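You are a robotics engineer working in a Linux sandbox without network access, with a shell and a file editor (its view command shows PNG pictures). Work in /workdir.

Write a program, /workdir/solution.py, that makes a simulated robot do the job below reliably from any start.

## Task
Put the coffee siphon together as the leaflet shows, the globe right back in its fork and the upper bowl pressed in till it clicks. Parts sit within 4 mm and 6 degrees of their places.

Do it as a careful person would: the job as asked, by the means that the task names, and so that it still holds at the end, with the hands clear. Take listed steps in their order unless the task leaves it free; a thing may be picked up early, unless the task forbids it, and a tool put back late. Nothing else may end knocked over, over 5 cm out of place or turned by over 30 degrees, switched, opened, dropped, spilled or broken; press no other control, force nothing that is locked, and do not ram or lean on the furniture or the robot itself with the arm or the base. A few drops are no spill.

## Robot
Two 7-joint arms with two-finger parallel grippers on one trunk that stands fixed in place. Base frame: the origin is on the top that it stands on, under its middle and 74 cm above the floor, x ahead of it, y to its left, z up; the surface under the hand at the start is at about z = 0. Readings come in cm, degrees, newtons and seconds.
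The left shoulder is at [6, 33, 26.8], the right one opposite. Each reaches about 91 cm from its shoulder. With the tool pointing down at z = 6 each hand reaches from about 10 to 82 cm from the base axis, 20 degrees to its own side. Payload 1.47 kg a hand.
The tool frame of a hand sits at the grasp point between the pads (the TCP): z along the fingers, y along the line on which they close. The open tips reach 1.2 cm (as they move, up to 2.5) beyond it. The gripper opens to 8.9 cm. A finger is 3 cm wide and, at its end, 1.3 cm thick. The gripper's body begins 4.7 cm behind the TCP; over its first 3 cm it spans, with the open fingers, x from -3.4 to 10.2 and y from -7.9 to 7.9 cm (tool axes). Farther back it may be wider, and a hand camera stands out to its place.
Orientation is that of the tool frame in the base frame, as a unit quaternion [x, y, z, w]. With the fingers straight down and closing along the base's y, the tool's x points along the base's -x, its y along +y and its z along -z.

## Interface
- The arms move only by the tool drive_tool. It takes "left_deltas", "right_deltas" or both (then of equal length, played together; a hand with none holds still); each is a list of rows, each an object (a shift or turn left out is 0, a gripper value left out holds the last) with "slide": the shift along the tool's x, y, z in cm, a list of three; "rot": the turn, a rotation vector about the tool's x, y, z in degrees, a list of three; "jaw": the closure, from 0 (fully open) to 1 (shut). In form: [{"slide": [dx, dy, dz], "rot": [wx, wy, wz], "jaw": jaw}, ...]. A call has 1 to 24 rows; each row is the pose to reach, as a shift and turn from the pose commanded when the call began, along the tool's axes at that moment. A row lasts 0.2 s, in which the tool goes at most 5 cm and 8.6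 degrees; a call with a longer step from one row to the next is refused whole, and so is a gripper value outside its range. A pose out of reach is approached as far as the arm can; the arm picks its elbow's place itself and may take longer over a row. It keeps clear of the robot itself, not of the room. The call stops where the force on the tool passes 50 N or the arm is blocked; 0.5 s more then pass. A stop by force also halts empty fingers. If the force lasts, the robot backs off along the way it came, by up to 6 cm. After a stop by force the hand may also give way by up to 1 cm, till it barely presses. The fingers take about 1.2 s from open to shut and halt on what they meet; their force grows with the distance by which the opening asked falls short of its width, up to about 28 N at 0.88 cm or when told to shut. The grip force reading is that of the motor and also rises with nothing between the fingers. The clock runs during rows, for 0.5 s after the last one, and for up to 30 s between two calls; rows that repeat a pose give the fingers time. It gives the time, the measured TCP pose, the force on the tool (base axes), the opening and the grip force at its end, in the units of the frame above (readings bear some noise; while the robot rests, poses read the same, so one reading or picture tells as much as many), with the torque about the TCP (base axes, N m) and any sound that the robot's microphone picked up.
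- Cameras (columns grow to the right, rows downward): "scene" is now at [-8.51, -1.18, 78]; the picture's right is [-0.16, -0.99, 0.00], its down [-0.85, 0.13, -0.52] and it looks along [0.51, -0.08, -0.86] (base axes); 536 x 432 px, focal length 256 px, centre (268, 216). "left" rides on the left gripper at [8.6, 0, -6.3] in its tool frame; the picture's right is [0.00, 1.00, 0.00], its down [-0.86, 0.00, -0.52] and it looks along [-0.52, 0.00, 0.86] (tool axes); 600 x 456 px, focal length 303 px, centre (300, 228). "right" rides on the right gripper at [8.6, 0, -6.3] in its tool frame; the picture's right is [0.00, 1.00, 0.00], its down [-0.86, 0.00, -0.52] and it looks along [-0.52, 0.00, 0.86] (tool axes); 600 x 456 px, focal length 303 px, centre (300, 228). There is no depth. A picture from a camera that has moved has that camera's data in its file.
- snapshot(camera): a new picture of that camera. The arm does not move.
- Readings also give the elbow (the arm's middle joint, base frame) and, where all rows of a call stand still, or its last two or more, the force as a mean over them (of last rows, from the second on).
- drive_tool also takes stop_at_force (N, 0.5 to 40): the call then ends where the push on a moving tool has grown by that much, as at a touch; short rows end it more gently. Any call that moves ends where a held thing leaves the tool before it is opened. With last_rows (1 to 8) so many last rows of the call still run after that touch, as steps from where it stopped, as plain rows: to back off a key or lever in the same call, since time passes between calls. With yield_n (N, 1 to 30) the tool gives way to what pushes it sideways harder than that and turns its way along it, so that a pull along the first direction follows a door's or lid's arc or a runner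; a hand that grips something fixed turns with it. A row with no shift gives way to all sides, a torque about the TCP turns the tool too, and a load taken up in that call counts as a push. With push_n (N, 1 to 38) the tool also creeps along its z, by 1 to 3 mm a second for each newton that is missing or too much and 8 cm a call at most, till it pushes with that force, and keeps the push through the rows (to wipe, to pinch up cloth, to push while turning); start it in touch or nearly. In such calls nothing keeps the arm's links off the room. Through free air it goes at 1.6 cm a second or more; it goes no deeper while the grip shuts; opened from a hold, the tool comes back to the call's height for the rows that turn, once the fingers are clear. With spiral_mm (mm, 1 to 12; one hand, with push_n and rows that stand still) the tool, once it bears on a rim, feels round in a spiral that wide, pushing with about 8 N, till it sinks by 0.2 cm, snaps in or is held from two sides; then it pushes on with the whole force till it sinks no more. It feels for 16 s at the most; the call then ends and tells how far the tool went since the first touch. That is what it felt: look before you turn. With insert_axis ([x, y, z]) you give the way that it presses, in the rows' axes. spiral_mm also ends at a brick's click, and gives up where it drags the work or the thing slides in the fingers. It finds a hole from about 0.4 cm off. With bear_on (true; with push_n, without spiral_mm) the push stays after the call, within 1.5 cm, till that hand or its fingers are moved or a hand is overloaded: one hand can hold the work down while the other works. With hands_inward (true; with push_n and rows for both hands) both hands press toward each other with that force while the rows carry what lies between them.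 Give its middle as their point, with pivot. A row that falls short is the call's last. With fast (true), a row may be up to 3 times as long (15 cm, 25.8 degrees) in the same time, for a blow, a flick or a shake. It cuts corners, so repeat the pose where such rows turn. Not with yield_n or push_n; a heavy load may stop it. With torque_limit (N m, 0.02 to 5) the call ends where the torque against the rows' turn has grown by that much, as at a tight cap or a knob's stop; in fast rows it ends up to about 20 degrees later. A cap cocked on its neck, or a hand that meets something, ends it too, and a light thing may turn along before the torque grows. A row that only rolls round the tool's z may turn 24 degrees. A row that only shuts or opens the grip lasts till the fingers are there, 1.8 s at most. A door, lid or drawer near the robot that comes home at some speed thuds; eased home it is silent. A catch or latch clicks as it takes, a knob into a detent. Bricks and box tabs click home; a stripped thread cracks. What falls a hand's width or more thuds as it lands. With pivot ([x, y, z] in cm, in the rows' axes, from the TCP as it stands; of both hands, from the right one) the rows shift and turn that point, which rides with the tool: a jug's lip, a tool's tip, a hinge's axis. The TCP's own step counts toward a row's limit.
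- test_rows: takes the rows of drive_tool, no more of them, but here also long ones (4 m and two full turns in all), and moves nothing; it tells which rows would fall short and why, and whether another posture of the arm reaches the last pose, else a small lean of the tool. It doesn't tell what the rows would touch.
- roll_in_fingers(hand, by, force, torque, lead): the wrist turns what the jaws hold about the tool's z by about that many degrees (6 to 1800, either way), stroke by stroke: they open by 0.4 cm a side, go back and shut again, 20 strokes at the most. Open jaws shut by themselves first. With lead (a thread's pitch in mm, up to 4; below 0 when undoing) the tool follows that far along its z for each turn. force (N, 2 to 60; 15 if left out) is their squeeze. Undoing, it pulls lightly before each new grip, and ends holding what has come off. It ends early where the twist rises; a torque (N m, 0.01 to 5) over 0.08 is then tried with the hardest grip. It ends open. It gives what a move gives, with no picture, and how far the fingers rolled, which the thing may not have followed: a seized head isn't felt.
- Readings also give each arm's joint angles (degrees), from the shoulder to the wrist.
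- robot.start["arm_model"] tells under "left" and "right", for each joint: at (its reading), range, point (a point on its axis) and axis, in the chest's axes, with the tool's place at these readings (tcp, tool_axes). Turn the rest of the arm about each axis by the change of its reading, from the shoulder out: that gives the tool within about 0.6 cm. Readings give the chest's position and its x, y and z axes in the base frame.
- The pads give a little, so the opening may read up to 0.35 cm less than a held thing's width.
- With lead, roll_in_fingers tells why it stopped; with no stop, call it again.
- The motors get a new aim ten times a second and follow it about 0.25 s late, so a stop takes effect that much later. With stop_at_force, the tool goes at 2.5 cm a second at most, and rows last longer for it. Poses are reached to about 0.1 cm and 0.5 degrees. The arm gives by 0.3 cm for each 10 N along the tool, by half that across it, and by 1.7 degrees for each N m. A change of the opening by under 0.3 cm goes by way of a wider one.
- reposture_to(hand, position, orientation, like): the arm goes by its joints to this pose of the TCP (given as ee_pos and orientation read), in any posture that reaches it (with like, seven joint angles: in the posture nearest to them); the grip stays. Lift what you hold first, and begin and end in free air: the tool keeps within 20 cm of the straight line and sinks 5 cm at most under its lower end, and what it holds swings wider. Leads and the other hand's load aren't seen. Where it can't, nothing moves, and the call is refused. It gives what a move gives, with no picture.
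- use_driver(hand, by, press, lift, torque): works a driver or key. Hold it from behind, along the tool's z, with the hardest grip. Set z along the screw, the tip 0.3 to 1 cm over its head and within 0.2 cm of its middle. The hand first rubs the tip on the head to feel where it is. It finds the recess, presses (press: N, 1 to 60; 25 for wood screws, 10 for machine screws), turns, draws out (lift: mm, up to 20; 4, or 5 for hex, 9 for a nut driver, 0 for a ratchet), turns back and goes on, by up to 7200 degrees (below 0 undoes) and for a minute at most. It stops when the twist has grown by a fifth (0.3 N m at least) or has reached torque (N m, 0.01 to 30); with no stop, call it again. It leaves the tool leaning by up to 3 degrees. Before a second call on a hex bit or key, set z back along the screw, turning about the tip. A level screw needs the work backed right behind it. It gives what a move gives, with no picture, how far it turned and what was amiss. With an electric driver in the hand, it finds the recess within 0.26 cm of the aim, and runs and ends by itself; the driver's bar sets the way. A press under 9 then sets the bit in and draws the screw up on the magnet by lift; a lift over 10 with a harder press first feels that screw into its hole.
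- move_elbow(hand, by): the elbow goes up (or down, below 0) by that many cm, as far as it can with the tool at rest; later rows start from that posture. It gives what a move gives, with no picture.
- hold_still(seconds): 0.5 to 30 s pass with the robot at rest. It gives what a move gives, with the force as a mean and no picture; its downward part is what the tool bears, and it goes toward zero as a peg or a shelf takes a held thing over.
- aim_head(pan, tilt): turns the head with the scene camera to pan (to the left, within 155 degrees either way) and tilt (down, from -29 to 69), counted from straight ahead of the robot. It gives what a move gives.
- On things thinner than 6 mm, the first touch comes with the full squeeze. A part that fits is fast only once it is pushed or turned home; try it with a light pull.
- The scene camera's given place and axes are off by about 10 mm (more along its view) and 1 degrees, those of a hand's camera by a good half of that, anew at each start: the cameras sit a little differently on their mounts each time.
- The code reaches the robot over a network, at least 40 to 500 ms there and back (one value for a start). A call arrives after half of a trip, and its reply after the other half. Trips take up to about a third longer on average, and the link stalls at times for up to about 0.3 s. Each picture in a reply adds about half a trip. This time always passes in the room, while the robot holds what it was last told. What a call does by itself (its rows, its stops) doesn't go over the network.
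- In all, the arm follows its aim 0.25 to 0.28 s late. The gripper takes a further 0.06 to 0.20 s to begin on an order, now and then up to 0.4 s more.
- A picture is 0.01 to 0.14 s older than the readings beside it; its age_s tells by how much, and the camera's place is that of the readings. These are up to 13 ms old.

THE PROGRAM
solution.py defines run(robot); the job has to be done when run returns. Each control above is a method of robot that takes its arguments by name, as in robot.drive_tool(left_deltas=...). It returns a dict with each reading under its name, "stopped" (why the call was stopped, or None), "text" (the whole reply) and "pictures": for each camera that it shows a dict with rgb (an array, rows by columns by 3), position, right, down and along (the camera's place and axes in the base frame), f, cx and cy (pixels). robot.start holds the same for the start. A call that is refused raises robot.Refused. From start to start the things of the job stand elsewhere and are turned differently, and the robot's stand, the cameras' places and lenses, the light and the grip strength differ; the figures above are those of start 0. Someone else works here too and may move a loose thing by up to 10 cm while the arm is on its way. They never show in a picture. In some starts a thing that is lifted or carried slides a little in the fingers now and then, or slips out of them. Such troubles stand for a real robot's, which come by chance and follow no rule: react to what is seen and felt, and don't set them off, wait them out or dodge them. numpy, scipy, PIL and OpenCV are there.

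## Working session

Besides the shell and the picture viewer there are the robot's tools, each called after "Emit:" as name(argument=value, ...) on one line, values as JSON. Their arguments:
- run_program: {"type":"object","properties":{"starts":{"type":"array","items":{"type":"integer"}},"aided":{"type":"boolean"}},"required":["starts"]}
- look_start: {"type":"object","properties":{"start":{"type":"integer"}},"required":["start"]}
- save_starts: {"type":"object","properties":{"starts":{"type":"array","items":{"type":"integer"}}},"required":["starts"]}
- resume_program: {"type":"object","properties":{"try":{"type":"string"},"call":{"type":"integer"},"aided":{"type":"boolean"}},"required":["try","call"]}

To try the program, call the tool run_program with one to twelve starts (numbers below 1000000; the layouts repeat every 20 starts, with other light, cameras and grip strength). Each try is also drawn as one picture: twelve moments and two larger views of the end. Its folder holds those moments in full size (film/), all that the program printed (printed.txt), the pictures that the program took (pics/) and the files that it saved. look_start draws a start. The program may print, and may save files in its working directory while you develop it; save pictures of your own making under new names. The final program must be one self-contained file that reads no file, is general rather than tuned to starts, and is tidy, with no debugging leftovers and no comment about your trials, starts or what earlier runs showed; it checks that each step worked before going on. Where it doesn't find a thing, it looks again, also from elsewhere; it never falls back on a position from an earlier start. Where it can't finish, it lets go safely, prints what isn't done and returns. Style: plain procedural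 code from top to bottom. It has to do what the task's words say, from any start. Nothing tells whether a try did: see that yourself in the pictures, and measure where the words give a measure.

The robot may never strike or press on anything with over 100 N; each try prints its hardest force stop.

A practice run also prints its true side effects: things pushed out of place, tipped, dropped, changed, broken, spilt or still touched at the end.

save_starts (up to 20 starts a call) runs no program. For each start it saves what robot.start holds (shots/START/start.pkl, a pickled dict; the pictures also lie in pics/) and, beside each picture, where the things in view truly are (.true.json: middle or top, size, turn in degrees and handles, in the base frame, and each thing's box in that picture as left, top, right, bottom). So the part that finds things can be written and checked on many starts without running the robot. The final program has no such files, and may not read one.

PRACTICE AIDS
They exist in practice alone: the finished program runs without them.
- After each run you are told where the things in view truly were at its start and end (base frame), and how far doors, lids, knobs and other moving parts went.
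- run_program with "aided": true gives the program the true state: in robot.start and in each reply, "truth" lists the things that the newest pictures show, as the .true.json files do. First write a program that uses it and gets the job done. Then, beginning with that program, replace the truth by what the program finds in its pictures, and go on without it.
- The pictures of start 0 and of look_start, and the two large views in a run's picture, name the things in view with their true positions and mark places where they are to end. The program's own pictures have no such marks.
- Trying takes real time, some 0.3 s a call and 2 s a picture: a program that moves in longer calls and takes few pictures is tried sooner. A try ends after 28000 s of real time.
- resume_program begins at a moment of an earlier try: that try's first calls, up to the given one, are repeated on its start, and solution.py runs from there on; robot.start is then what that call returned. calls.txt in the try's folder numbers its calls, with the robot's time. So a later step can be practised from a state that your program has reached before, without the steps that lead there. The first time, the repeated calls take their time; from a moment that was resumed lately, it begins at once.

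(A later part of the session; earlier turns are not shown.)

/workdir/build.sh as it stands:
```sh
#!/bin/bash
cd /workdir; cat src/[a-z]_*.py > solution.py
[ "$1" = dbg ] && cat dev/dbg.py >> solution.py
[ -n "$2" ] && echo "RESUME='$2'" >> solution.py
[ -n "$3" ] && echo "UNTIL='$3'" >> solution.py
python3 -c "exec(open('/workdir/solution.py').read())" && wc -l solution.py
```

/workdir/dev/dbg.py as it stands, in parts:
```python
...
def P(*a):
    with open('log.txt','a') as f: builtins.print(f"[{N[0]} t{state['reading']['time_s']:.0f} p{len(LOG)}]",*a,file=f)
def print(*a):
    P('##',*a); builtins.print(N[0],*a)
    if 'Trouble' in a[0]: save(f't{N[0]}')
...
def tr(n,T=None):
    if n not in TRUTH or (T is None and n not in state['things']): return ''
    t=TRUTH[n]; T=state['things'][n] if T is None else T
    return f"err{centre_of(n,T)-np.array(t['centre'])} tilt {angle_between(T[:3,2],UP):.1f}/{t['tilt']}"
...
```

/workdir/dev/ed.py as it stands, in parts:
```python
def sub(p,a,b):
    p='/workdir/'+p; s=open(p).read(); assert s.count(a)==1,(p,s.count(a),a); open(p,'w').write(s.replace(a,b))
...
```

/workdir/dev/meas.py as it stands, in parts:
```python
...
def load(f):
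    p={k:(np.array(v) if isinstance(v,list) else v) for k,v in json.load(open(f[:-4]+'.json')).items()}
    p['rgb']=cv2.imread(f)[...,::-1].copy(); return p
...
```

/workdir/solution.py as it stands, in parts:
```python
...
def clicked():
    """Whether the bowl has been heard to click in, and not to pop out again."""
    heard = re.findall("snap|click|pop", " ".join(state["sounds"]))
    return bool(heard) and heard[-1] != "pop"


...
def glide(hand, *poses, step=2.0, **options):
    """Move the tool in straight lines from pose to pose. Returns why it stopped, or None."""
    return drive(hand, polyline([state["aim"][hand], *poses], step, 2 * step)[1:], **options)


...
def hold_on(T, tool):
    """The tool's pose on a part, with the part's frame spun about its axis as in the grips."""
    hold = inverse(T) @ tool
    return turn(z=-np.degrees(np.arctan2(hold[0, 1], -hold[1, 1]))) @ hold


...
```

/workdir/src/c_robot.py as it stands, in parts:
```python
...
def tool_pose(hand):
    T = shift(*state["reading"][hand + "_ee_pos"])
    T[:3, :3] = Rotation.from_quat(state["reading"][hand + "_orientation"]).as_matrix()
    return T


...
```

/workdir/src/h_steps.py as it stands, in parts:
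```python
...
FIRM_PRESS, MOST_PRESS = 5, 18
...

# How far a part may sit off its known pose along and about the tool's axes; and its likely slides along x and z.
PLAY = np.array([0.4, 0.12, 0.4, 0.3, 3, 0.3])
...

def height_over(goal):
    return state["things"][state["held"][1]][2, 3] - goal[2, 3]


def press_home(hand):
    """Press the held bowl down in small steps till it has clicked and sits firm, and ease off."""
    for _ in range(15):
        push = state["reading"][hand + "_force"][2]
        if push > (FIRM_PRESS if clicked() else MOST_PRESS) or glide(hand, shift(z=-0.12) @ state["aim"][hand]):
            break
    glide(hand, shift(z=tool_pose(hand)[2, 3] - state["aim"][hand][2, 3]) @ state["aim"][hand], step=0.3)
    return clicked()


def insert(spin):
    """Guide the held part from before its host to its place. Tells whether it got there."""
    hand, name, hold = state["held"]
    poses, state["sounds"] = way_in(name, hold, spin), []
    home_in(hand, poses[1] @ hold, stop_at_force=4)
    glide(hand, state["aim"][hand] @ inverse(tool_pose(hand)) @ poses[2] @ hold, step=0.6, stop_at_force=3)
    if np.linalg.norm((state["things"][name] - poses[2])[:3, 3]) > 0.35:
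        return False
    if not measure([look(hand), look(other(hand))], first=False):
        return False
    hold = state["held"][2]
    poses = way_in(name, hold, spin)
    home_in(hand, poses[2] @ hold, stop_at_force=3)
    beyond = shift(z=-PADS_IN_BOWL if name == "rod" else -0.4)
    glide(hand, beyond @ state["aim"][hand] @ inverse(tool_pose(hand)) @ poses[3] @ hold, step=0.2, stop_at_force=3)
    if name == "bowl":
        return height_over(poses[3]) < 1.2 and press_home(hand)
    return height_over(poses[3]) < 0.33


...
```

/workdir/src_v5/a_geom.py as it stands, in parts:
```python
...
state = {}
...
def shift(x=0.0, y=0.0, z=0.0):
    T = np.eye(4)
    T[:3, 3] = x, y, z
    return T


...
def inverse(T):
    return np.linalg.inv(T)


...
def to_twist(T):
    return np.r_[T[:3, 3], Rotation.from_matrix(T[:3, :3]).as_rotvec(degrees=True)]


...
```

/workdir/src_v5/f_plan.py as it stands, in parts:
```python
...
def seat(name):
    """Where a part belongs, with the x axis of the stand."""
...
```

View /workdir/runs/036_start219/film.png

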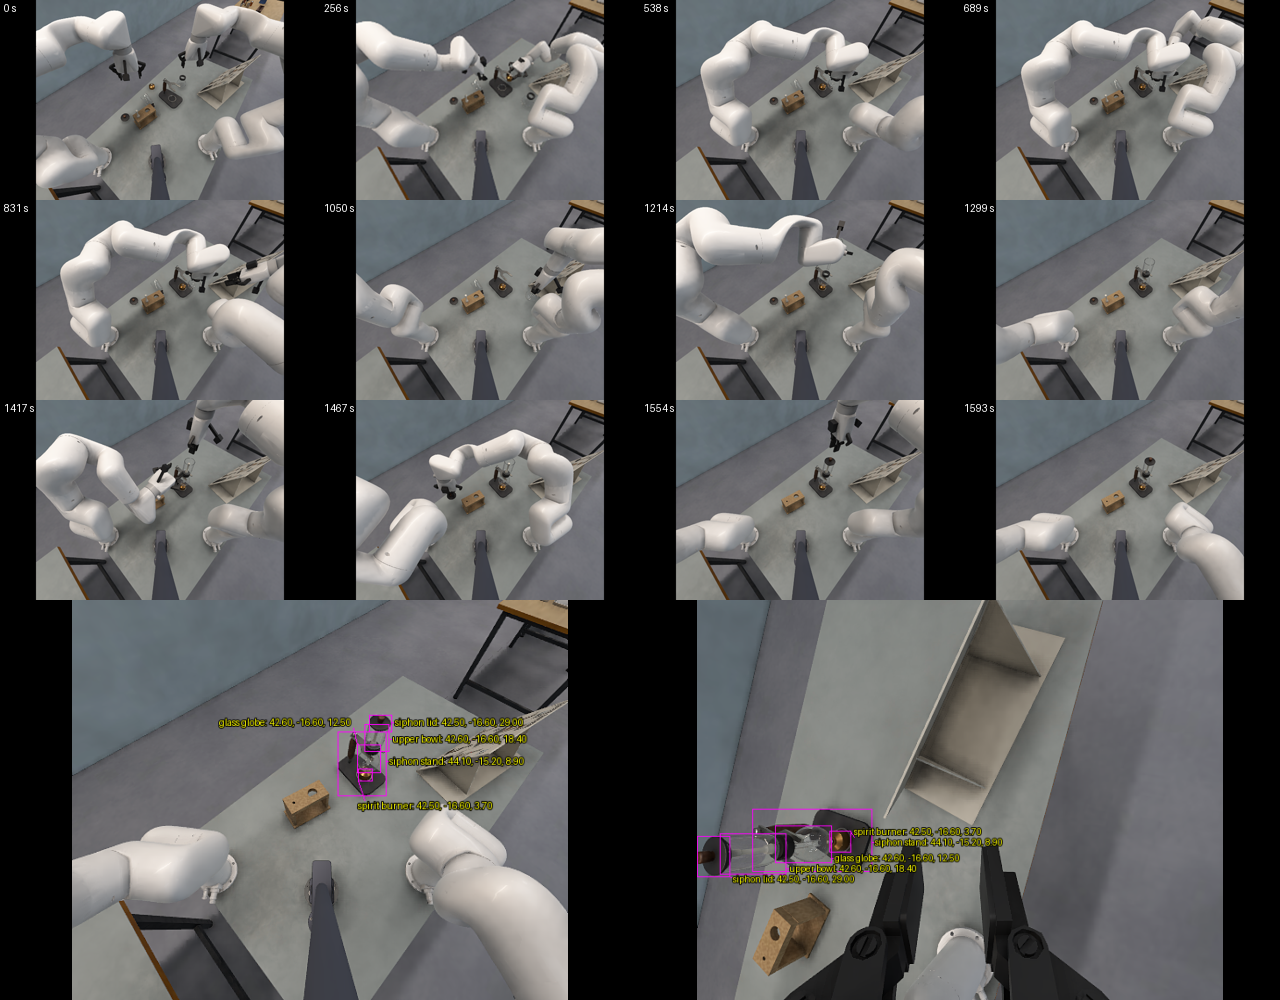

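```bash
cd /workdir && cat > dev/endview.py <<'E'
import sys,glob,json,cv2,numpy as np,re
C=eval(sys.argv[2]); tiles=[]
for d in sorted(glob.glob(sys.argv[1])):
    s=int(d.split('start')[1]); c=np.array(C[s]); best=None
    for f in sorted(glob.glob(d+'/pics/*.json'))[-4:]:
        j=json.load(open(f))
        if 'scene' in f: continue
        p=np.array(j['position']);R=np.array([j['right'],j['down'],j['along']])
        pts=np.array([[*c,z] for z in (0,32)]); q=(pts-p)@R.T; uv=q[:,:2]/q[:,2:]*j['f']+[j['cx'],j['cy']]
        L=np.linalg.norm(uv[0]-uv[1])
        if (q[:,2]>0).all() and (uv>-20).all() and (uv<[620,476]).all() and (not best or L>best[0]): best=(L,f,uv)
    L,f,uv=best; im=cv2.imread(f[:-4]+'png')
    v=(uv[1]-uv[0])/L; n=np.array([-v[1],v[0]]); H,W=480,240; k=L/(H-40)
    o=uv[1]+v*20*k-n*k*W/2; M=np.c_[n*k,-v*k,o]
    t=cv2.warpAffine(im,M,(W,H),flags=cv2.INTER_CUBIC|cv2.WARP_INVERSE_MAP); t=np.clip(t*1.3,0,255).astype('uint8')
    cv2.putText(t,str(s),(5,20),0,.6,(0,255,255),2); tiles.append(t)
while len(tiles)%6: tiles.append(0*tiles[0])
cv2.imwrite('/tmp/v.png',np.vstack([np.hstack(tiles[i:i+6]) for i in range(0,len(tiles),6)]))
E
python3 dev/endview.py 'runs/036_*' '{200:(38,-18.9),203:(34.6,-22.3),204:(36.4,-14),207:(8.1,-12.5),209:(37,-24.8),210:(55.1,-7.3),211:(42.9,7),212:(32.4,-20.1),213:(36.8,-14.9),215:(36.5,-19.8),216:(31.1,-16.7),219:(42.6,-16.6)}'; awk '$2>380 && $2<700' runs/036_start219/calls.txt | awk '{printf "%s:%s:%s ", $1,$2,substr($4,1,4)}'; echo; ls runs/036_start219/pics/*.png | xargs -n1 basename | tr '\n' ' ' | cut -c1-1800
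```

```text
154:381.4:repo 155:382.6:hold 156:382.9:snap 157:384.6:hold 158:384.9:snap 159:391.4:driv 160:393.9:driv 161:395.2:hold 162:395.5:snap 163:397.2:driv 164:399.5:driv 165:400.5:driv 166:401.5:driv 167:402.4:driv 168:406.0:driv 169:408.3:hold 170:410.8:driv 171:413.0:hold 172:414.4:hold 173:414.6:snap 174:419.6:driv 175:421.2:hold 176:421.5:snap 177:423.1:driv 178:424.4:hold 179:424.7:snap 180:426.4:hold 181:426.7:snap 182:429.7:driv 183:431.7:repo 184:433.0:hold 185:433.2:snap 186:435.1:hold 187:435.4:snap 188:441.5:driv 189:442.8:hold 190:443.1:snap 191:444.8:driv 192:447.1:driv 193:448.1:driv 194:449.0:driv 195:450.0:driv 196:453.8:driv 197:455.0:hold 198:455.3:snap 199:456.8:hold 200:457.1:snap 201:458.6:driv 202:459.6:driv 203:460.5:driv 204:461.9:driv 205:464.2:hold 206:469.6:driv 207:470.9:hold 208:471.2:snap 209:477.1:driv 210:482.7:driv 211:484.2:hold 212:484.4:snap 213:485.8:driv 214:487.1:hold 215:487.3:snap 216:489.0:hold 217:489.3:snap 218:495.4:driv 219:498.0:driv 220:499.2:hold 221:499.5:snap 222:501.3:hold 223:501.5:snap 224:505.8:driv 225:507.1:hold 226:507.3:snap 227:509.0:driv 228:511.3:driv 229:512.2:driv 230:513.2:driv 231:514.2:driv 232:517.5:driv 233:519.7:hold 234:524.2:driv 235:525.5:hold 236:525.8:snap 237:531.0:driv 238:532.5:hold 239:532.8:snap 240:534.2:driv 241:535.5:hold 242:535.7:snap 243:537.4:hold 244:537.7:snap 245:542.1:driv 246:543.9:repo 247:545.2:hold 248:545.5:snap 249:547.2:hold 250:547.5:snap 251:553.7:driv 252:556.7:driv 253:558.0:hold 254:558.2:snap 255:560.5:driv 256:562.7:driv 257:563.7:driv 258:564.6:driv 259:565.6:driv 260:569.4:driv 261:570.7:hold 262:570.9:snap 263:572.5:hold 264:572.8:snap 265:574.6:driv 266:575.6:driv 267:576.9:driv 268:579.2:hold 269:584.6:driv 270:586.0:hold 271:586.2:snap 272:591.1:driv 273:595.0:driv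 274:596.3:driv 275:597.5:aim_ 276:598.8:hold 277:599.1:snap 278:600.5:hold 279:600.7:snap 280:602.1:hold 281:602.4:snap 282:605.5:driv 283:607.9:repo 284:609.2:hold 285:609.5:snap 286:614.2:driv 287:617.3:hold 288:617.6:snap 289:621.3:driv 290:622.5:hold 291:622.8:snap 292:624.7:hold 293:625.0:snap 294:629.1:driv 295:631.1:repo 296:632.4:hold 297:632.7:snap 298:634.5:hold 299:634.7:snap 300:641.0:driv 301:642.4:driv 302:643.6:hold 303:643.9:snap 304:645.6:driv 305:647.9:driv 306:648.9:driv 307:649.8:driv 308:650.8:driv 309:654.5:driv 310:655.8:hold 311:656.1:snap 312:657.5:hold 313:657.8:snap 314:659.4:driv 315:660.7:driv 316:663.0:hold 317:668.4:driv 318:669.7:hold 319:670.0:snap 320:674.1:driv 321:675.7:hold 322:676.0:snap 323:677.4:driv 324:678.6:hold 325:678.9:snap 326:680.7:hold 327:680.9:snap 328:685.4:driv 329:686.7:hold 330:686.9:snap 331:688.6:hold 332:688.9:snap 333:695.3:driv 334:698.0:driv 335:699.3:hold 336:699.6:snap 
000_left.png 000_right.png 000_scene.png 016_scene.png 018_left.png 020_right.png 024_left.png 028_left.png 034_left.png 040_right.png 044_right.png 048_right.png 053_scene.png 058_right.png 061_right.png 068_scene.png 083_scene.png 089_scene.png 095_right.png 098_right.png 104_scene.png 107_right.png 109_scene.png 113_left.png 116_scene.png 122_left.png 131_right.png 133_left.png 144_right.png 146_left.png 149_scene.png 153_scene.png 161_scene.png 166_left.png 169_left.png 175_scene.png 179_left.png 181_scene.png 185_right.png 187_scene.png 191_right.png 203_scene.png 206_scene.png 209_left.png 211_scene.png 215_right.png 217_scene.png 220_right.png 228_left.png 230_right.png 239_scene.png 243_scene.png 246_left.png 248_scene.png 252_right.png 254_scene.png 257_right.png 267_scene.png 270_scene.png 273_left.png 275_scene.png 279_right.png 281_scene.png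 285_right.png 293_left.png 295_right.png 303_scene.png 309_scene.png 311_left.png 313_right.png 317_right.png 320_scene.png 323_left.png 325_scene.png 329_right.png 331_scene.png 335_right.png 343_left.png 345_right.png 352_scene.png 355_scene.png 358_left.png 360_scene.png 363_right.png 365_scene.png 369_right.png 377_left.png 379_right.png 388_scene.png 392_scene.png 395_left.png 397_scene.png 401_right.png 403_scene.png 406_right.png 416_scene.png 419_scene.png 422_left.png 424_scene.png 427_right.png 429_scene.png 433_right.png 443_scene.png 449_scene.png 451_left.png 453_right.png 457_right.png 460_scene.png 468_scene.png 474_scene.png 476_left.png 478_right.png 481_left.png 484_left.png 489_left.png 494_left.png 502_right.png 505_right.png 508_right.png 511_right.png 516_right.png 521_right.png 524_right.png 528_scene.png 534_right.png 537_right.png 542_scene.png 545_right.png 547_scene.png 554_left.png 556_scene.p
```

View /tmp/v.png

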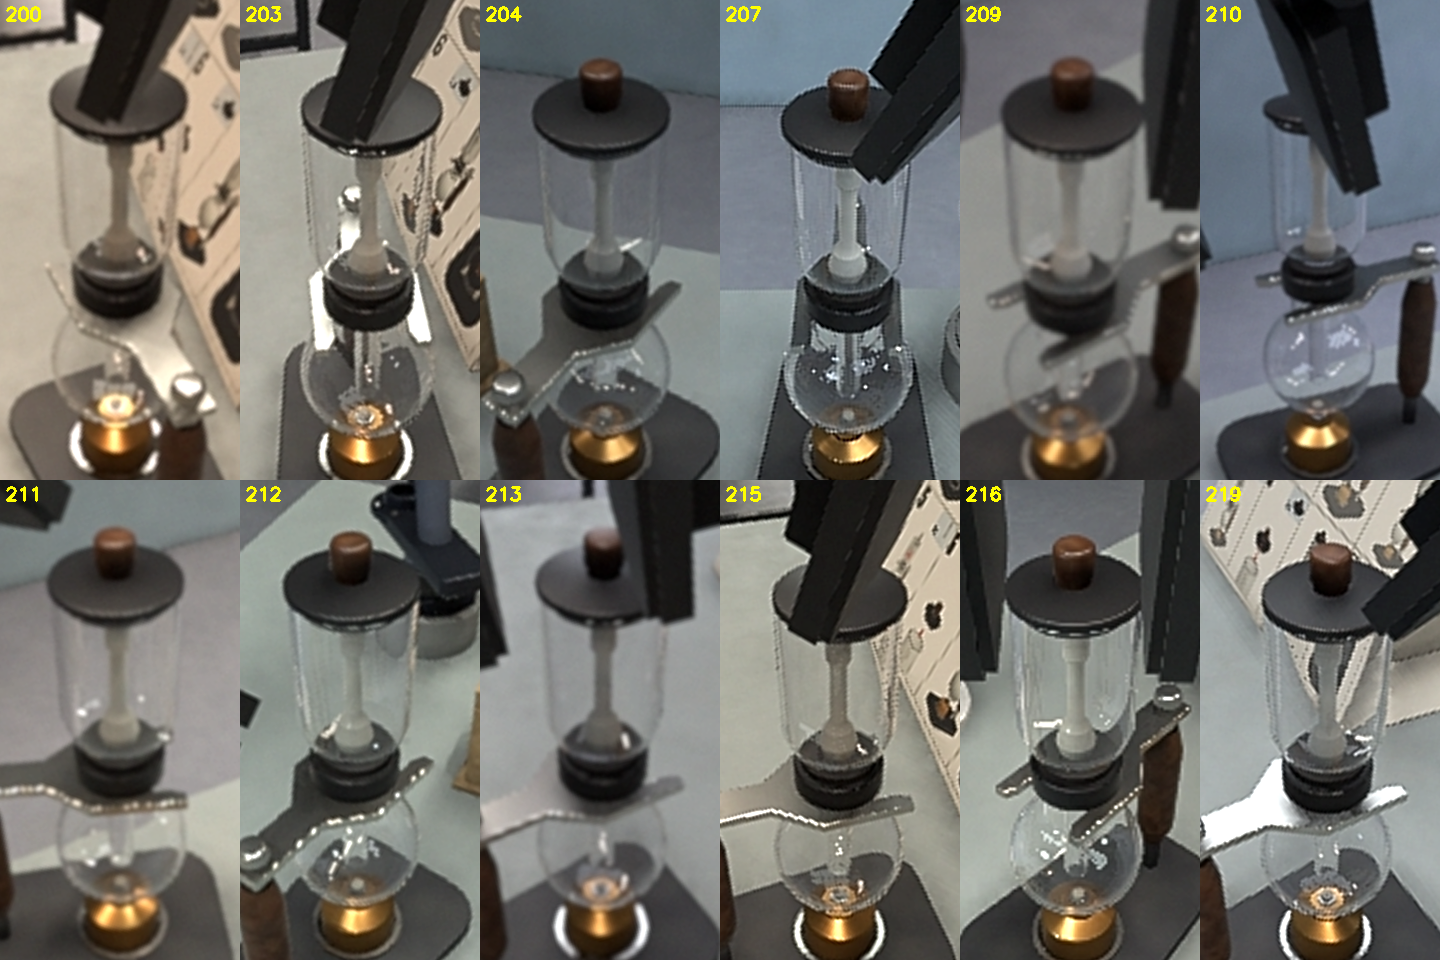

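```bash
cd /workdir && python3 - <<'E'
import cv2,numpy as np,json
d='runs/036_start219/pics/'; t=[]
for n in ('228_left','230_right','293_left','295_right','343_left','345_right','451_left','453_right'):
    j=json.load(open(d+n+'.json')); p=np.array(j['position']);R=np.array([j['right'],j['down'],j['along']])
    q=(np.array([42.6,-16.6,16])-p)@R.T; u,v=q[:2]/q[2]*j['f']+[j['cx'],j['cy']]; h=int(7/q[2]*j['f'])
    im=cv2.copyMakeBorder(cv2.imread(d+n+'.png'),300,300,300,300,0); c=im[int(v)+300-h:int(v)+300+h,int(u)+300-h:int(u)+300+h]
    c=np.clip(cv2.resize(c,(360,360),interpolation=cv2.INTER_CUBIC)*1.3,0,255).astype('uint8'); cv2.putText(c,n,(5,20),0,.6,(0,255,255),2); t.append(c)
cv2.imwrite('/tmp/v.png',np.vstack([np.hstack(t[:4]),np.hstack(t[4:])]))
E
cat runs/036_start219/pics/228_left.json | head -c 600; grep -n "globe" runs/033_start179/log.txt | sed -n 8,30p | cut -c1-220
```

```text
{"position": [31.56, -15.55, 22.35], "right": [0.0849, 0.9963, -0.0085], "down": [0.6253, -0.0466, 0.779], "along": [0.7758, -0.0715, -0.627], "f": 303.0, "cx": 300.0, "cy": 228.0, "age_s": 0.036}30:[144 t351 p33]   examined globe [ 30.47 -33.21   5.59] globe:0.18/241 err[ 0.07  0.19 -0.01] tilt 1.4/0 [30.4, -33.4, 5.6]
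31:[144 t351 p33] survey [] stand[ 44.2 -15.3   8.9]@0 rest[28.3  5.1  5.2]@0 leaflet[ 48.7 -60.7  13.3]@0 lid[31.3 19.6  1.5]@0 bowl[37.9 -0.1  2.5]@80 rod[25.9  8.9 12. ]@0 burner[ 52.8 -22.    2.3]@0 globe[ 30.5 -33.2
45:[212 t462 p54] INSTALL globe real 562
46:[212 t462 p54]  take globe right cost 5.9 tilt -0 w 7.5
47:[221 t478 p56]   confirm globe:0.65/151 [ 0.01 -0.07  0.  ] err[ 0.07  0.12 -0.01] tilt 1.4/0
48:[224 t482 p57]   confirm globe:0.66/152 [-0.04  0.    0.  ] err[ 0.04  0.12 -0.01] tilt 1.4/0
51:[248 t530 p63]   measure True 3 globe:0.65/277 stand:0.76/1049 slid [-0.1  -0.02  0.13  0.75] host [0.05 0.   0.05] err[-0.05  0.09  0.08] tilt 0.8/1
52:[258 t541 p65]   measure True 2 globe:0.70/181 stand:0.73/623 slid [ 0.06  0.01 -0.07 -0.14] host [-0.07  0.   -0.01] err[-0.01  0.    0.02] tilt 0.1/1
55:[270 t556 p67]   in_place globe True 2 globe:0.69/252 [ 0.04  0.08 -0.04] 0.5 err[0.09 0.08 0.02] tilt 0.5/0
62:[311 t643 p78]   measure True 3 bowl:0.66/218 globe:0.65/222 slid [ 0.46  0.03 -0.07 -1.28] host [-0.05 -0.12 -0.1 ] err[ 0.03  0.   -0.06] tilt 1.1/1
63:[318 t652 p80]   measure True 2 bowl:0.58/168 globe:0.66/101 slid [ 0.01 -0.02  0.01  0.09] host [ 0.    0.02 -0.  ] err[ 0.05 -0.01  0.02] tilt 0.3/0
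70:[332 t672 p82]   follow_globe 2 stand:0.71/662 globe:0.65/141 creep 0.02
81:[393 t777 p97]   follow_globe 2 stand:0.70/494 globe:0.60/137 creep 0.02
93:[456 t882 p112]   follow_globe 2 stand:0.73/496 globe:0.59/132 creep 0.02
96:[481 t924 p119]   in_place globe True 2 globe:0.63/91 [-0.01  0.02 -0.07] 0.6 err[-0.03  0.1   0.06] tilt 0.6/0
```

View /tmp/v.png

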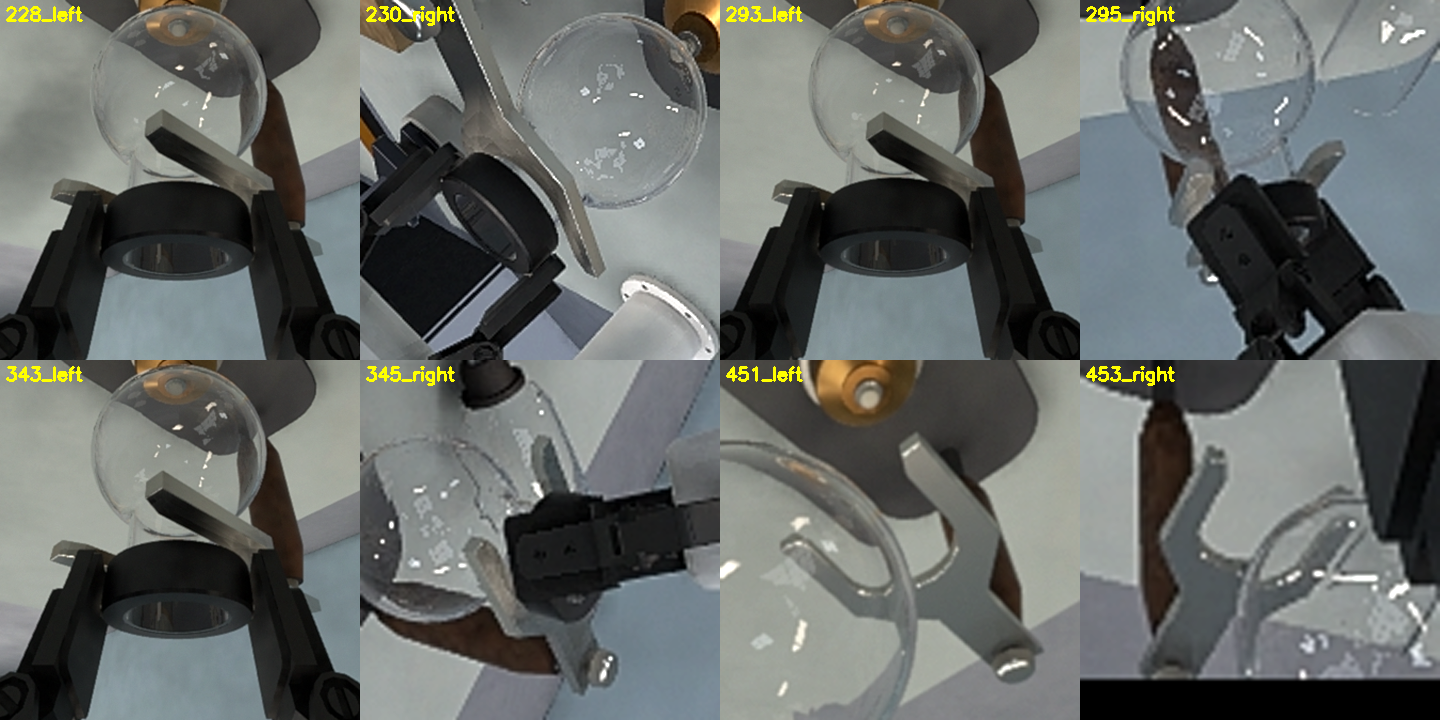

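```bash
cd /workdir && cat >> dev/dbg.py <<'E'
_insert=insert
def insert(spin):
    VERB[0]=int(state['held'][1]=='globe')
    try: return _insert(spin)
    finally: VERB[0]=0
_home_in=home_in
def home_in(h,g,**k):
    r=_home_in(h,g,**k)
    if VERB[0]: P('    homed',to_twist(inverse(g)@tool_pose(h)),'aim',to_twist(inverse(g)@state['aim'][h])[:3],'part in seat',(inverse(seat('globe'))@state['things']['globe'])[:3,3],'hold',state['held'][2][:3,3],tr('stand'))
    return r
E
./build.sh dbg
```

```text
2112 solution.py
```

Emit:
run_program(starts=[219,239,259,279], aided=true)

```text
start 219: the program ran to its end; ended at 1518 s after 706 calls; force stops 0; side effects: none; picture: runs/037_start219/film.png
truly, at the start (base frame, cm): siphon stand middle [44.2, -15.3, 8.9], turned -50.0 degrees; spirit burner middle [57.0, -1.8, 2.3], turned -104.0 degrees; glass globe middle [55.5, -26.6, 5.6], turned 135.0 degrees; filter rod middle [25.8, 8.9, 12.1], turned 122.0 degrees; siphon lid middle [31.3, 19.7, 1.6], turned 152.0 degrees; upper bowl middle [37.9, 0.0, 2.5], turned 120.0 degrees; wooden bowl rest middle [28.3, 5.1, 5.2], turned 122.0 degrees; leaflet middle [48.9, -60.5, 13.3], turned 123.0 degrees
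truly, at the end (base frame, cm): siphon stand middle [44.2, -15.3, 8.9], turned -50.0 degrees; spirit burner middle [42.7, -16.6, 3.7], turned -109.0 degrees; glass globe middle [42.6, -16.6, 12.5], turned -110.0 degrees; siphon lid middle [42.6, -16.5, 29.0], turned 106.0 degrees; upper bowl middle [42.6, -16.6, 18.4], turned 54.0 degrees; leaflet middle [48.9, -60.5, 13.3], turned 123.0 degrees
47 Trouble: the globe is not where it was.
448 Trouble: the bowl does not go in.
706 The siphon is put together.

start 239: the program ran to its end; ended at 891 s after 425 calls; force stops 0; side effects: none; picture: runs/037_start239/film.png
truly, at the start (base frame, cm): siphon stand middle [44.2, -15.3, 8.9], turned -50.0 degrees; spirit burner middle [57.0, -1.8, 2.3], turned -104.0 degrees; glass globe middle [55.5, -26.6, 5.6], turned 135.0 degrees; filter rod middle [25.8, 8.9, 12.1], turned 122.0 degrees; siphon lid middle [31.3, 19.7, 1.6], turned 152.0 degrees; upper bowl middle [37.9, 0.0, 2.5], turned 120.0 degrees; wooden bowl rest middle [28.3, 5.1, 5.2], turned 122.0 degrees
truly, at the end (base frame, cm): siphon stand middle [44.2, -15.3, 8.9], turned -50.0 degrees; spirit burner middle [42.7, -16.6, 3.7], turned -95.0 degrees; glass globe middle [42.7, -16.5, 12.5], turned -157.0 degrees; siphon lid middle [42.7, -16.6, 29.0], turned 98.0 degrees; upper bowl middle [42.7, -16.5, 18.4], turned 60.0 degrees; leaflet middle [48.9, -60.5, 13.3], turned 123.0 degrees
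425 The siphon is put together.

start 259: the program ran to its end; ended at 862 s after 397 calls; force stops 0; side effects: none; picture: runs/037_start259/film.png
truly, at the start (base frame, cm): siphon stand middle [44.2, -15.3, 8.9], turned -50.0 degrees; spirit burner middle [57.0, -1.8, 2.3], turned -104.0 degrees; glass globe middle [55.5, -26.6, 5.6], turned 135.0 degrees; filter rod middle [25.8, 8.9, 12.1], turned 122.0 degrees; siphon lid middle [31.3, 19.7, 1.6], turned 152.0 degrees; upper bowl middle [37.9, 0.0, 2.5], turned 120.0 degrees; wooden bowl rest middle [28.3, 5.1, 5.2], turned 122.0 degrees; leaflet middle [48.9, -60.5, 13.3], turned 123.0 degrees
truly, at the end (base frame, cm): siphon stand middle [44.2, -15.3, 8.9], turned -50.0 degrees; spirit burner middle [42.7, -16.5, 3.7], turned -93.0 degrees; glass globe middle [42.6, -16.7, 12.5], turned 171.0 degrees; siphon lid middle [42.5, -16.7, 29.0], turned 115.0 degrees; upper bowl middle [42.6, -16.7, 18.4], turned 60.0 degrees
397 The siphon is put together.

start 279: the program ran to its end; ended at 1273 s after 529 calls; force stops 0; side effects: none; picture: runs/037_start279/film.png
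truly, at the start (base frame, cm): siphon stand middle [44.2, -15.3, 8.9], turned -50.0 degrees; spirit burner middle [57.0, -1.8, 2.3], turned -104.0 degrees; glass globe middle [55.5, -26.6, 5.6], turned 135.0 degrees; filter rod middle [25.8, 8.9, 12.1], turned 122.0 degrees; siphon lid middle [31.3, 19.7, 1.6], turned 152.0 degrees; upper bowl middle [37.9, 0.0, 2.5], turned 120.0 degrees; wooden bowl rest middle [28.3, 5.1, 5.2], turned 122.0 degrees
truly, at the end (base frame, cm): siphon stand middle [44.2, -15.3, 8.9], turned -50.0 degrees; spirit burner middle [42.7, -16.5, 3.7], turned -100.0 degrees; glass globe middle [42.6, -16.6, 12.5], turned -68.0 degrees; siphon lid middle [42.6, -16.6, 29.0], turned 115.0 degrees; upper bowl middle [42.6, -16.6, 18.4], turned -3.0 degrees
46 Trouble: the globe is not where it was.
235 Trouble: the rod is not where it was.
529 The siphon is put together.
```

```bash
cd /workdir; grep -E "leant|POSTURE|out of reach|REFUSED" runs/037_*/log.txt | cut -c1-200; awk '/INSTALL globe/,/INSTALL rod/' runs/037_start219/log.txt | grep -v -E "recognise|confirm|survey" | sed -e 's/stopped in row \([0-9]*\).*/STOP\1/' -e 's/ M\[[^]]*\]//' | cut -c1-215
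```

```text
runs/037_start219/log.txt:[577 t1269 p137]     drive_tool right w3.88 g0.1 F[-0.3, 0.2, 0.0] M[0.01, -0.02, -0.01] z52.93 None ['right hand out of reach, approached as far as the arm can: row 8 (row 8
runs/037_start279/log.txt:[483 t1183 p132] POSTURE off left [  96.  -53.    9.  149.  107.  -80. -166.] [ 76. -94.   5. 163. -61.  64. -20.]
[165 t417 p39] INSTALL globe real 616
[165 t417 p39]  take globe right cost 12.6 tilt -110 w 8.9
[178 t472 p42]   lifted w7.97 g20.6 F[0.5, 0.6, -1.1] z12.47
[181 t480 p43]   brought 2.0 [ 57.   -24.51   4.73] w7.97 g21.1 F[-0.1, -1.3, -1.9] z13.22
[183 t486 p43]     drive_tool right w7.97 g20.9 F[-0.2, -0.2, 0.7] z4.28 STOP6
[189 t501 p44]  aside ('globe', 'globe', inf) True
[189 t501 p44]  take globe right cost 13.2 tilt -60 w 7.5
[203 t529 p47]   lifted w4.94 g21.0 F[-0.3, 1.1, -1.7] z11.5
[211 t550 p48]   brought 0.0 300 w4.94 g20.4 F[-0.4, -0.8, -0.9] z23.1
[228 t584 p53]   measure True 3 globe:0.62/301 stand:0.69/990 slid [ 0.17 -0.27 -0.   -1.16] host [-0.04 -0.05  0.02] err[0.18 0.18 0.12] tilt 1.4/3
[230 t590 p53]     drive_tool right w4.94 g20.8 F[0.6, 0.7, -1.0] z19.8 None []
[231 t591 p53]     drive_tool right w4.94 g20.5 F[-0.1, -0.6, -0.3] z19.63 None []
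[231 t591 p53]     homed [-0.01  0.03  0.    0.1   0.06 -0.03] aim [-0.14  0.13  0.08] part in seat [ 7.49 -0.01  0.34] hold [-0.99  0.09 12.31] err[-0.17  0.05  0.04] tilt 0.0/0
[232 t594 p53]     drive_tool right w4.94 g20.4 F[0.7, -0.9, -0.5] z19.49 STOP9
[233 t596 p53]     hold_still right w4.94 g20.8 F[-0.4, -0.3, -1.2] z19.48 None []
[233 t596 p53]   insert False w4.94 g20.8 F[-0.4, -0.3, -1.2] z19.48 off [ 1.68  2.7   0.19  0.   -0.07]
[242 t615 p55]   brought 0.0 285 w4.94 g20.9 F[0.1, 0.2, -0.4] z23.25
[255 t635 p60]   measure True 3 globe:0.62/271 stand:0.73/1061 slid [ 0.06  0.08 -0.03 -1.08] host [ 0.05  0.02 -0.01] err[0.09 0.03 0.01] tilt 0.8/1
[257 t639 p60]     drive_tool right w4.94 g20.3 F[0.1, -0.4, -0.1] z19.72 None []
[258 t640 p60]     drive_tool right w4.94 g20.8 F[-0.5, 0.3, -0.3] z19.74 None []
[259 t641 p60]     drive_tool right w4.94 g20.8 F[0.2, -0.2, -0.4] z19.61 None []
[260 t642 p60]     drive_tool right w4.94 g20.3 F[0.8, -0.4, -1.4] z19.75 None []
[260 t642 p60]     homed [ 0.03 -0.05 -0.05  0.09  0.3   0.06] aim [ 0.03 -0.04  0.03] part in seat [ 7.58 -0.02  0.41] hold [-0.98  0.01 12.37] err[-0.11  0.07  0.02] tilt 0.0/0
[261 t646 p60]     drive_tool right w4.94 g20.4 F[0.5, -1.9, -1.0] z19.69 None []
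[262 t647 p60]     hold_still right w4.94 g20.3 F[0.8, -2.7, -1.7] z19.7 None []
[264 t649 p61]     hold_still right w4.94 g20.1 F[1.2, -2.7, -0.4] z19.7 None []
[265 t649 p62]   measure True 2 globe:0.68/200 stand:0.70/619 slid [ 0.04  0.   -0.    0.14] host [ 0.06 -0.05 -0.  ] err[ 0.16  0.03 -0.01] tilt 0.5/1
[266 t651 p62]     drive_tool right w4.94 g20.9 F[1.2, -0.9, -0.7] z19.75 None []
[267 t652 p62]     drive_tool right w4.94 g20.6 F[-0.6, -0.9, -0.3] z19.72 None []
[268 t653 p62]     drive_tool right w4.94 g20.7 F[0.6, -0.2, -1.6] z19.8 None []
[269 t654 p62]     drive_tool right w4.94 g20.6 F[0.1, -0.2, -0.5] z19.72 None []
[269 t654 p62]     homed [ 0.01 -0.03  0.03 -0.06  0.02  0.31] aim [-0.06  0.01  0.05] part in seat [ 0.02 -0.02  0.34] hold [-0.96  0.01 12.41] err[0.05 0.02 0.02] tilt 0.0/0
[270 t656 p62]     drive_tool right w4.94 g20.4 F[0.7, -0.1, 0.2] z19.37 STOP4
[271 t658 p62]     hold_still right w4.94 g20.9 F[-0.1, 0.4, 0.1] z19.35 None []
[271 t658 p62]   insert True w4.94 g20.9 F[-0.1, 0.4, 0.1] z19.35 off [-0.09  0.05 -0.03  0.08 -0.07]
[277 t666 p64]   in_place globe True 2 globe:0.69/257 [ 0.17 -0.04 -0.05] 0.4 err[ 0.09 -0.11  0.03] tilt 0.4/0
[284 t684 p66] INSTALL bowl real 1082
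[284 t684 p66]  take bowl left cost 3.1 tilt -75 w 8.4
[297 t714 p69]   lifted w5.92 g20.4 F[-0.9, 0.2, -0.9] z12.29
[301 t725 p70]   brought 0.0 120 w5.92 g20.1 F[0.5, 0.6, -0.8] z37.23
[315 t750 p75]   measure True 3 bowl:0.61/289 globe:0.72/229 slid [-0.11 -0.02 -0.25 -0.81] host [-0.04  0.05 -0.15] err[ 0.03 -0.03 -0.07] tilt 1.1/1
[325 t764 p77]   measure True 2 bowl:0.57/196 globe:0.66/112 slid [ 0.06 -0.    0.09  0.63] host [-0.01 -0.06 -0.  ] err[-0.1  -0.02 -0.03] tilt 0.9/1
[330 t772 p77]     drive_tool left w5.92 g20.0 F[-0.1, 0.8, -1.2] z25.16 STOP8
[331 t774 p77]   insert False w5.92 g20.7 F[-0.7, -0.1, 0.1] z25.19 off [-0.03 -0.03  1.31 -0.02 -0.06]
[338 t788 p79]   brought 0.0 120 w5.92 g20.9 F[0.1, 0.1, -0.3] z36.76
[354 t812 p84]   measure True 3 bowl:0.62/189 globe:0.69/248 slid [-0.03  0.    0.02 -0.14] host [ 0.01  0.01 -0.02] err[-0.12  0.   -0.01] tilt 0.3/0
[364 t826 p86]   measure True 2 bowl:0.57/207 globe:0.64/121 slid [ 0.04 -0.01 -0.04  0.04] host [0.04 0.02 0.  ] err[-0.09 -0.06 -0.06] tilt 0.3/0
[369 t833 p86]     drive_tool left w5.92 g20.2 F[-0.2, 1.5, -0.8] z25.24 STOP8
[370 t836 p86]   insert False w5.92 g20.4 F[-0.8, 1.2, -1.0] z25.25 off [-0.04  0.    1.37 -0.04  0.01]
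[378 t857 p88]   brought 0.0 120 w5.92 g20.3 F[-0.3, -1.2, -0.5] z37.02
[390 t876 p93]   measure True 3 bowl:0.58/241 globe:0.65/212 slid [-0.1  -0.03 -0.06 -0.7 ] host [ 0.06 -0.07  0.02] err[ 0.03 -0.13 -0.03] tilt 0.7/0
[400 t890 p95]   measure True 2 bowl:0.58/196 globe:0.58/113 slid [-0.02  0.01  0.11  0.89] host [ 0.02 -0.01 -0.01] err[-0.18 -0.05  0.02] tilt 0.8/0
[405 t896 p95]     drive_tool left w5.92 g20.8 F[-1.1, 0.2, -0.6] z25.16 STOP8
[406 t899 p95]   insert False w5.92 g20.3 F[-1.8, 0.8, 0.6] z25.17 off [-0.28  0.01  1.4  -0.17  0.43]
[413 t915 p97]   brought 0.0 120 w5.92 g20.9 F[1.0, 0.5, -1.4] z36.83
[428 t948 p102]   measure True 3 bowl:0.57/212 globe:0.70/226 slid [ 0.07  0.02 -0.1  -0.66] host [-0.07  0.08 -0.  ] err[ 0.02 -0.1  -0.05] tilt 1.0/1
[438 t962 p104]   measure True 2 bowl:0.57/184 globe:0.65/111 slid [0.04 0.   0.06 0.49] host [ 0.   -0.   -0.01] err[-0.08 -0.06 -0.05] tilt 0.7/1
[443 t968 p104]     drive_tool left w5.92 g20.0 F[-0.2, -0.3, -0.8] z25.35 STOP7
[444 t971 p104]   insert False w5.92 g20.9 F[0.4, 0.0, -0.4] z25.36 off [ 0.02 -0.19  1.49 -0.12 -0.24]
[448 t982 p105] ## Trouble: the bowl does not go in.
[461 t1004 p109]   in_place burner True 4 burner:0.61/87 [ 0.11 -0.06  0.04] 1.3 err[ 0.08 -0.09  0.11] tilt 1.3/0
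[461 t1004 p109]   in_place globe True 4 globe:0.71/168 [ 0.07 -0.03 -0.08] 0.1 err[ 0.04 -0.06  0.  ] tilt 0.1/0
[486 t1113 p115]   examined lid [31.56 19.45  1.76] lid:0.88/128 err[ 0.26 -0.25  0.16] tilt 0.5/0 [31.3, 19.7, 1.6]
[489 t1119 p116]   brought 0.0 120 w5.92 g20.4 F[0.1, 0.1, -1.5] z36.91
[502 t1141 p121]   measure True 3 bowl:0.63/177 globe:0.71/228 slid [-0.06 -0.   -0.06 -0.51] host [ 0.08  0.01 -0.13] err[ 0.03 -0.01 -0.06] tilt 0.6/0
[512 t1154 p123]   measure True 2 bowl:0.56/182 globe:0.65/112 slid [ 0.07 -0.01  0.03  0.43] host [-0.01 -0.06  0.01] err[-0.07 -0.   -0.14] tilt 0.8/1
[517 t1161 p123]     drive_tool left w5.92 g20.3 F[-2.2, 0.8, -0.8] z25.1 STOP8
[518 t1164 p123]   insert False w5.92 g20.9 F[-0.8, 1.0, -1.2] z25.15 off [-0.13 -0.02  1.21  0.02  0.08]
[525 t1178 p125]   brought 0.0 120 w5.92 g20.4 F[0.7, -0.5, -2.2] z37.08
[537 t1196 p130]   measure True 3 bowl:0.60/240 globe:0.68/246 slid [0.04 0.03 0.02 0.07] host [-0.04  0.09 -0.05] err[-0.13 -0.02 -0.12] tilt 0.1/0
[547 t1210 p132]   measure True 2 bowl:0.60/207 globe:0.64/119 slid [ 0.05 -0.01 -0.05 -0.04] host [ 0.03  0.01 -0.01] err[-0.02 -0.01 -0.15] tilt 0.1/0
[552 t1219 p132]     drive_tool left w5.89 g20.3 F[0.4, -1.1, -0.6] z23.94 STOP15
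[554 t1222 p132]     drive_tool left w5.89 g21.2 F[-1.7, -0.2, -0.6] z23.95 None []
[555 t1223 p132]     drive_tool left w5.89 g20.7 F[-2.3, 1.0, 1.1] z23.92 None []
[556 t1224 p132]     drive_tool left w5.89 g20.2 F[-3.9, 2.5, 2.2] z23.92 None []
[557 t1225 p132]     drive_tool left w5.89 g20.4 F[-4.7, 2.5, 4.5] z23.92 None []
[558 t1226 p132]     drive_tool left w5.89 g20.7 F[-2.8, 2.3, 5.7] z23.92 None []
[559 t1227 p132]     drive_tool left w5.89 g20.5 F[-0.7, -0.1, -1.9] z23.93 None []
[559 t1227 p132]   insert True w5.89 g20.5 F[-0.7, -0.1, -1.9] z23.93 off [-0.15  0.01 -0.05  0.09  0.14]
[565 t1235 p134]   follow_globe 2 stand:0.67/734 globe:0.64/155 creep -0.09
[565 t1235 p134]   in_place bowl True 2 bowl:0.63/216 [ 0.01 -0.02 -0.14] 0.9 err[ 0.08 -0.09 -0.27] tilt 0.9/0
[573 t1262 p136] INSTALL rod real 2084
```

```bash
cd /workdir && sed -n 1,36p src/b_shapes.py | cut -c1-130 | grep -v "^$" | sed -n '1,6p;18,34p'; python3 - <<'E'
import glob,re,collections
rows=[]
for f in sorted(glob.glob('/workdir/runs/0[123]*/log.txt')):
    L=open(f).read().split('\n'); part=None; stop=None
    if int(f.split('/')[-2][:3])<18: continue
    for i,l in enumerate(L):
        m=re.search(r'measure True \d (\w+):',l)
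        if m: part=m.group(1); stop=None
        m=re.search(r'z([\d.]+) stopped in row (\d+)',l)
        if m and stop is None: stop=(float(m.group(1)),int(m.group(2)))
        m=re.search(r'insert (True|False).* z([\d.]+) off \[(.*)\]',l)
        if m:
            off=[float(x) for x in m.group(3).split()]
            rows.append((part,m.group(1),f.split('/')[-2],stop,None if not stop else round(stop[0]-float(m.group(2))+off[2],2),off[:3]))
print(collections.Counter((r[0],r[1]) for r in rows))
print('bowl ok stop heights',sorted(r[4] for r in rows if r[0]=='bowl' and r[1]=='True' and r[3]))
for r in rows:
    if r[1]=='False': print(r[0],r[2],r[3] and r[3][1],r[5])
E
```

```text
# The stand's frame lies under its ring, with x out of the fork; a part's lies at its lower end.
BASE_TOP, RING_TOP, FORK_TOP, COLLAR_LOW, GLOBE_TOP = 1.4, 1.95, 16.55, 9.65, 11.2
COLLAR_RADIUS, BOWL_SEAT, BOWL_RIM, REST_TOP, LID_SEAT = 2.46, 9.5, 19.5, 10.4, 0.7
ROD_SEAT, ROD_TOP, ROD_SUNK = 4.5, 12.3, 1.4
ROD_IN_REST = shift(4.5, 0, REST_TOP - ROD_SEAT)
PARTS = ("burner", "globe", "bowl", "rod", "lid")
        lathe([(0, 0), (2.3, 0), (2.48, 0.18), (2.48, 2.4), (2.32, 2.62), (1.15, 3.23), (1.15, 3.6), (0.62, 3.6),
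               (0.62, 4), (0.4, 4), (0.4, 4.4), (0.22, 4.6), (0, 4.6)], WARM)),
    "globe": shape(
        lathe([(1.65, COLLAR_LOW), (COLLAR_RADIUS, COLLAR_LOW), (COLLAR_RADIUS, GLOBE_TOP), (1.65, GLOBE_TOP)], DARK),
        lathe([(0, 0)] + arc(0, 3.8, 3.88, -77, 63, 14) + [(1.76, COLLAR_LOW), (0, COLLAR_LOW)], GLASS)),
    "bowl": shape(
        lathe([(0, 7.75), (1.3, 7.75), (1.55, 8.35), (1.58, BOWL_SEAT), (2.08, BOWL_SEAT), (2.08, 10.2), (0, 10.2)],
              DARK),
        lathe([(0, 0), (0.58, 0), (0.58, 7.75), (0, 7.75)], GLASS),
        lathe([(0, 10.2), (1.2, 10.2), (2.58, 11.25), (2.92, 12.6), (2.92, BOWL_RIM), (0, BOWL_RIM)], GLASS)),
    "rod": shape(
        lathe([(0, 0), (0.3, 0), (0.3, ROD_SEAT), (0.85, 4.7), (1.03, 5.3), (0.72, 6.3), (0.43, 6.8), (0.45, 10),
               (0.67, 10.6), (0.65, 12.1), (0.5, ROD_TOP), (0, ROD_TOP)], WHITE)),
    "lid": shape(
        lathe([(0, 0), (2.3, 0), (2.58, LID_SEAT), (3.05, LID_SEAT), (3.07, 0.95), (2.9, 1.08), (0.72, 1.3),
               (0.88, 1.85), (0.88, 2.95), (0.75, 3.1), (0, 3.1)], DARK)),
    "rest": shape(
Counter({('burner', 'True'): 62, ('globe', 'True'): 59, ('bowl', 'True'): 59, ('rod', 'True'): 53, ('lid', 'True'): 53, ('bowl', 'False'): 11, ('globe', 'False'): 6, ('burner', 'False'): 1, ('lid', 'False'): 1})
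bowl ok stop heights [-0.21, -0.09, -0.08, -0.08, -0.08, -0.08, -0.07, -0.07, -0.07, -0.06, -0.06, -0.05, -0.05, -0.04, -0.03, -0.02, -0.02, -0.02, -0.01, -0.01, 0.0, 0.0, 0.0, 0.0, 0.0, 0.01, 0.01, 0.01, 0.02, 0.02, 0.02, 0.03, 0.03, 0.04, 0.04, 0.04, 0.04, 0.04, 0.05, 0.05, 0.05, 0.06, 0.06, 0.06, 0.07, 0.07, 0.1, 0.1, 0.1, 0.11, 0.13, 0.26, 0.45, 0.46, 0.54, 0.73, 1.04, 1.1, 1.16]
globe 023_start59 11 [-0.5, -2.02, 0.34]
burner 023_start62 5 [-0.04, 0.05, 0.36]
globe 023_start64 13 [0.9, -0.43, 0.37]
bowl 024_start80 None [0.06, -0.13, 2.49]
bowl 024_start80 7 [-0.06, 0.04, 8.0]
bowl 024_start80 7 [0.0, 0.08, 8.07]
bowl 024_start80 4 [0.01, -0.06, 9.8]
globe 027_start132 13 [-0.71, -0.01, 0.38]
globe 027_start135 11 [-1.79, -0.96, 0.24]
globe 027_start137 10 [0.04, 2.81, 0.38]
bowl 027_start139 9 [-0.09, 0.07, 1.39]
bowl 027_start147 None [0.18, -0.21, 2.73]
lid 033_start167 6 [0.09, 0.02, 0.59]
globe 037_start219 9 [1.68, 2.7, 0.19]
bowl 037_start219 8 [-0.03, -0.03, 1.31]
bowl 037_start219 8 [-0.04, 0.0, 1.37]
bowl 037_start219 8 [-0.28, 0.01, 1.4]
bowl 037_start219 7 [0.02, -0.19, 1.49]
bowl 037_start219 8 [-0.13, -0.02, 1.21]
```

```bash
cd /workdir && python3 - <<'E'
import sys; sys.path.insert(0,'dev')
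from ed import *
sub('src/h_steps.py','''def height_over(goal):
    return state["things"][state["held"][1]][2, 3] - goal[2, 3]


def press_home(hand):
    """Press the held bowl down in small steps till it has clicked and sits firm, and ease off."""
    for _ in range(15):
        push = state["reading"][hand + "_force"][2]
        if push > (FIRM_PRESS if clicked() else MOST_PRESS) or glide(hand, shift(z=-0.12) @ state["aim"][hand]):
            break
''','''def press_home(hand):
    """Press the held bowl down in small steps till it has clicked and sits firm, and ease off.

    The hand gives way sideways, so that the taper of the bowl's seal can find the middle of the collar.
    """
    for _ in range(20):
        *sideways, push = state["reading"][hand + "_force"]
        step = shift(*0.015 * (sideways - np.clip(sideways, -1.5, 1.5)), -0.12)
        if push > (FIRM_PRESS if clicked() else MOST_PRESS) or glide(hand, step @ state["aim"][hand]):
            break
''')
sub('src/h_steps.py','''    if name == "bowl":
        return height_over(poses[3]) < 1.2 and press_home(hand)
    return height_over(poses[3]) < 0.33
''','''    miss = (state["things"][name] - poses[3])[:3, 3]
    return np.linalg.norm(miss[:2]) < 0.45 and miss[2] < BEARS_AT[name] and (name != "bowl" or press_home(hand))
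''')
sub('src/h_steps.py','''# How far a part may sit off''','''# How high over its place a part may come to bear and still be let go; the bowl is pressed on from there.
BEARS_AT = {"burner": 0.33, "globe": 0.6, "bowl": 1.65, "rod": 0.33, "lid": 0.33}

# How far a part may sit off''')
E
cat >> dev/dbg.py <<'E'
INJECT=True
_measure=measure
def measure(p,first):
    r=_measure(p,first); h,n,hold=state['held']
    if INJECT and r and not first and n in('bowl','globe'):
        a=np.random.default_rng(N[0]).uniform(0,6.28); d=np.array([.25*np.cos(a),.25*np.sin(a),0]) if n=='bowl' else np.array([0,0,.25])
        state['things'][n]=shift(*d)@state['things'][n]; state['held']=h,n,hold_on(state['things'][n],tool_pose(h)); P('  INJECT',n,d,'in stand',state['things']['stand'][:3,:3].T@d)
    return r
E
sed -i "s/VERB\[0\]=int(state\['held'\]\[1\]=='globe')/VERB[0]=0/" dev/dbg.py; grep -n "height_over" src/*.py dev/dbg.py; grep -n "^def shift" -A4 src/a_geom.py; ./build.sh dbg && echo "
_inst2=install
def install(n):
    if n=='rod': state['done']+=['rod','lid']; raise SystemError
    _inst2(n)
_run2=run
def run(robot):
    try: _run2(robot)
    except SystemError: builtins.print('stopped after the bowl')
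" >> solution.py
```

```text
31:def shift(x=0.0, y=0.0, z=0.0):
32-    T = np.eye(4)
33-    T[:3, 3] = x, y, z
34-    return T
35-
2122 solution.py
```

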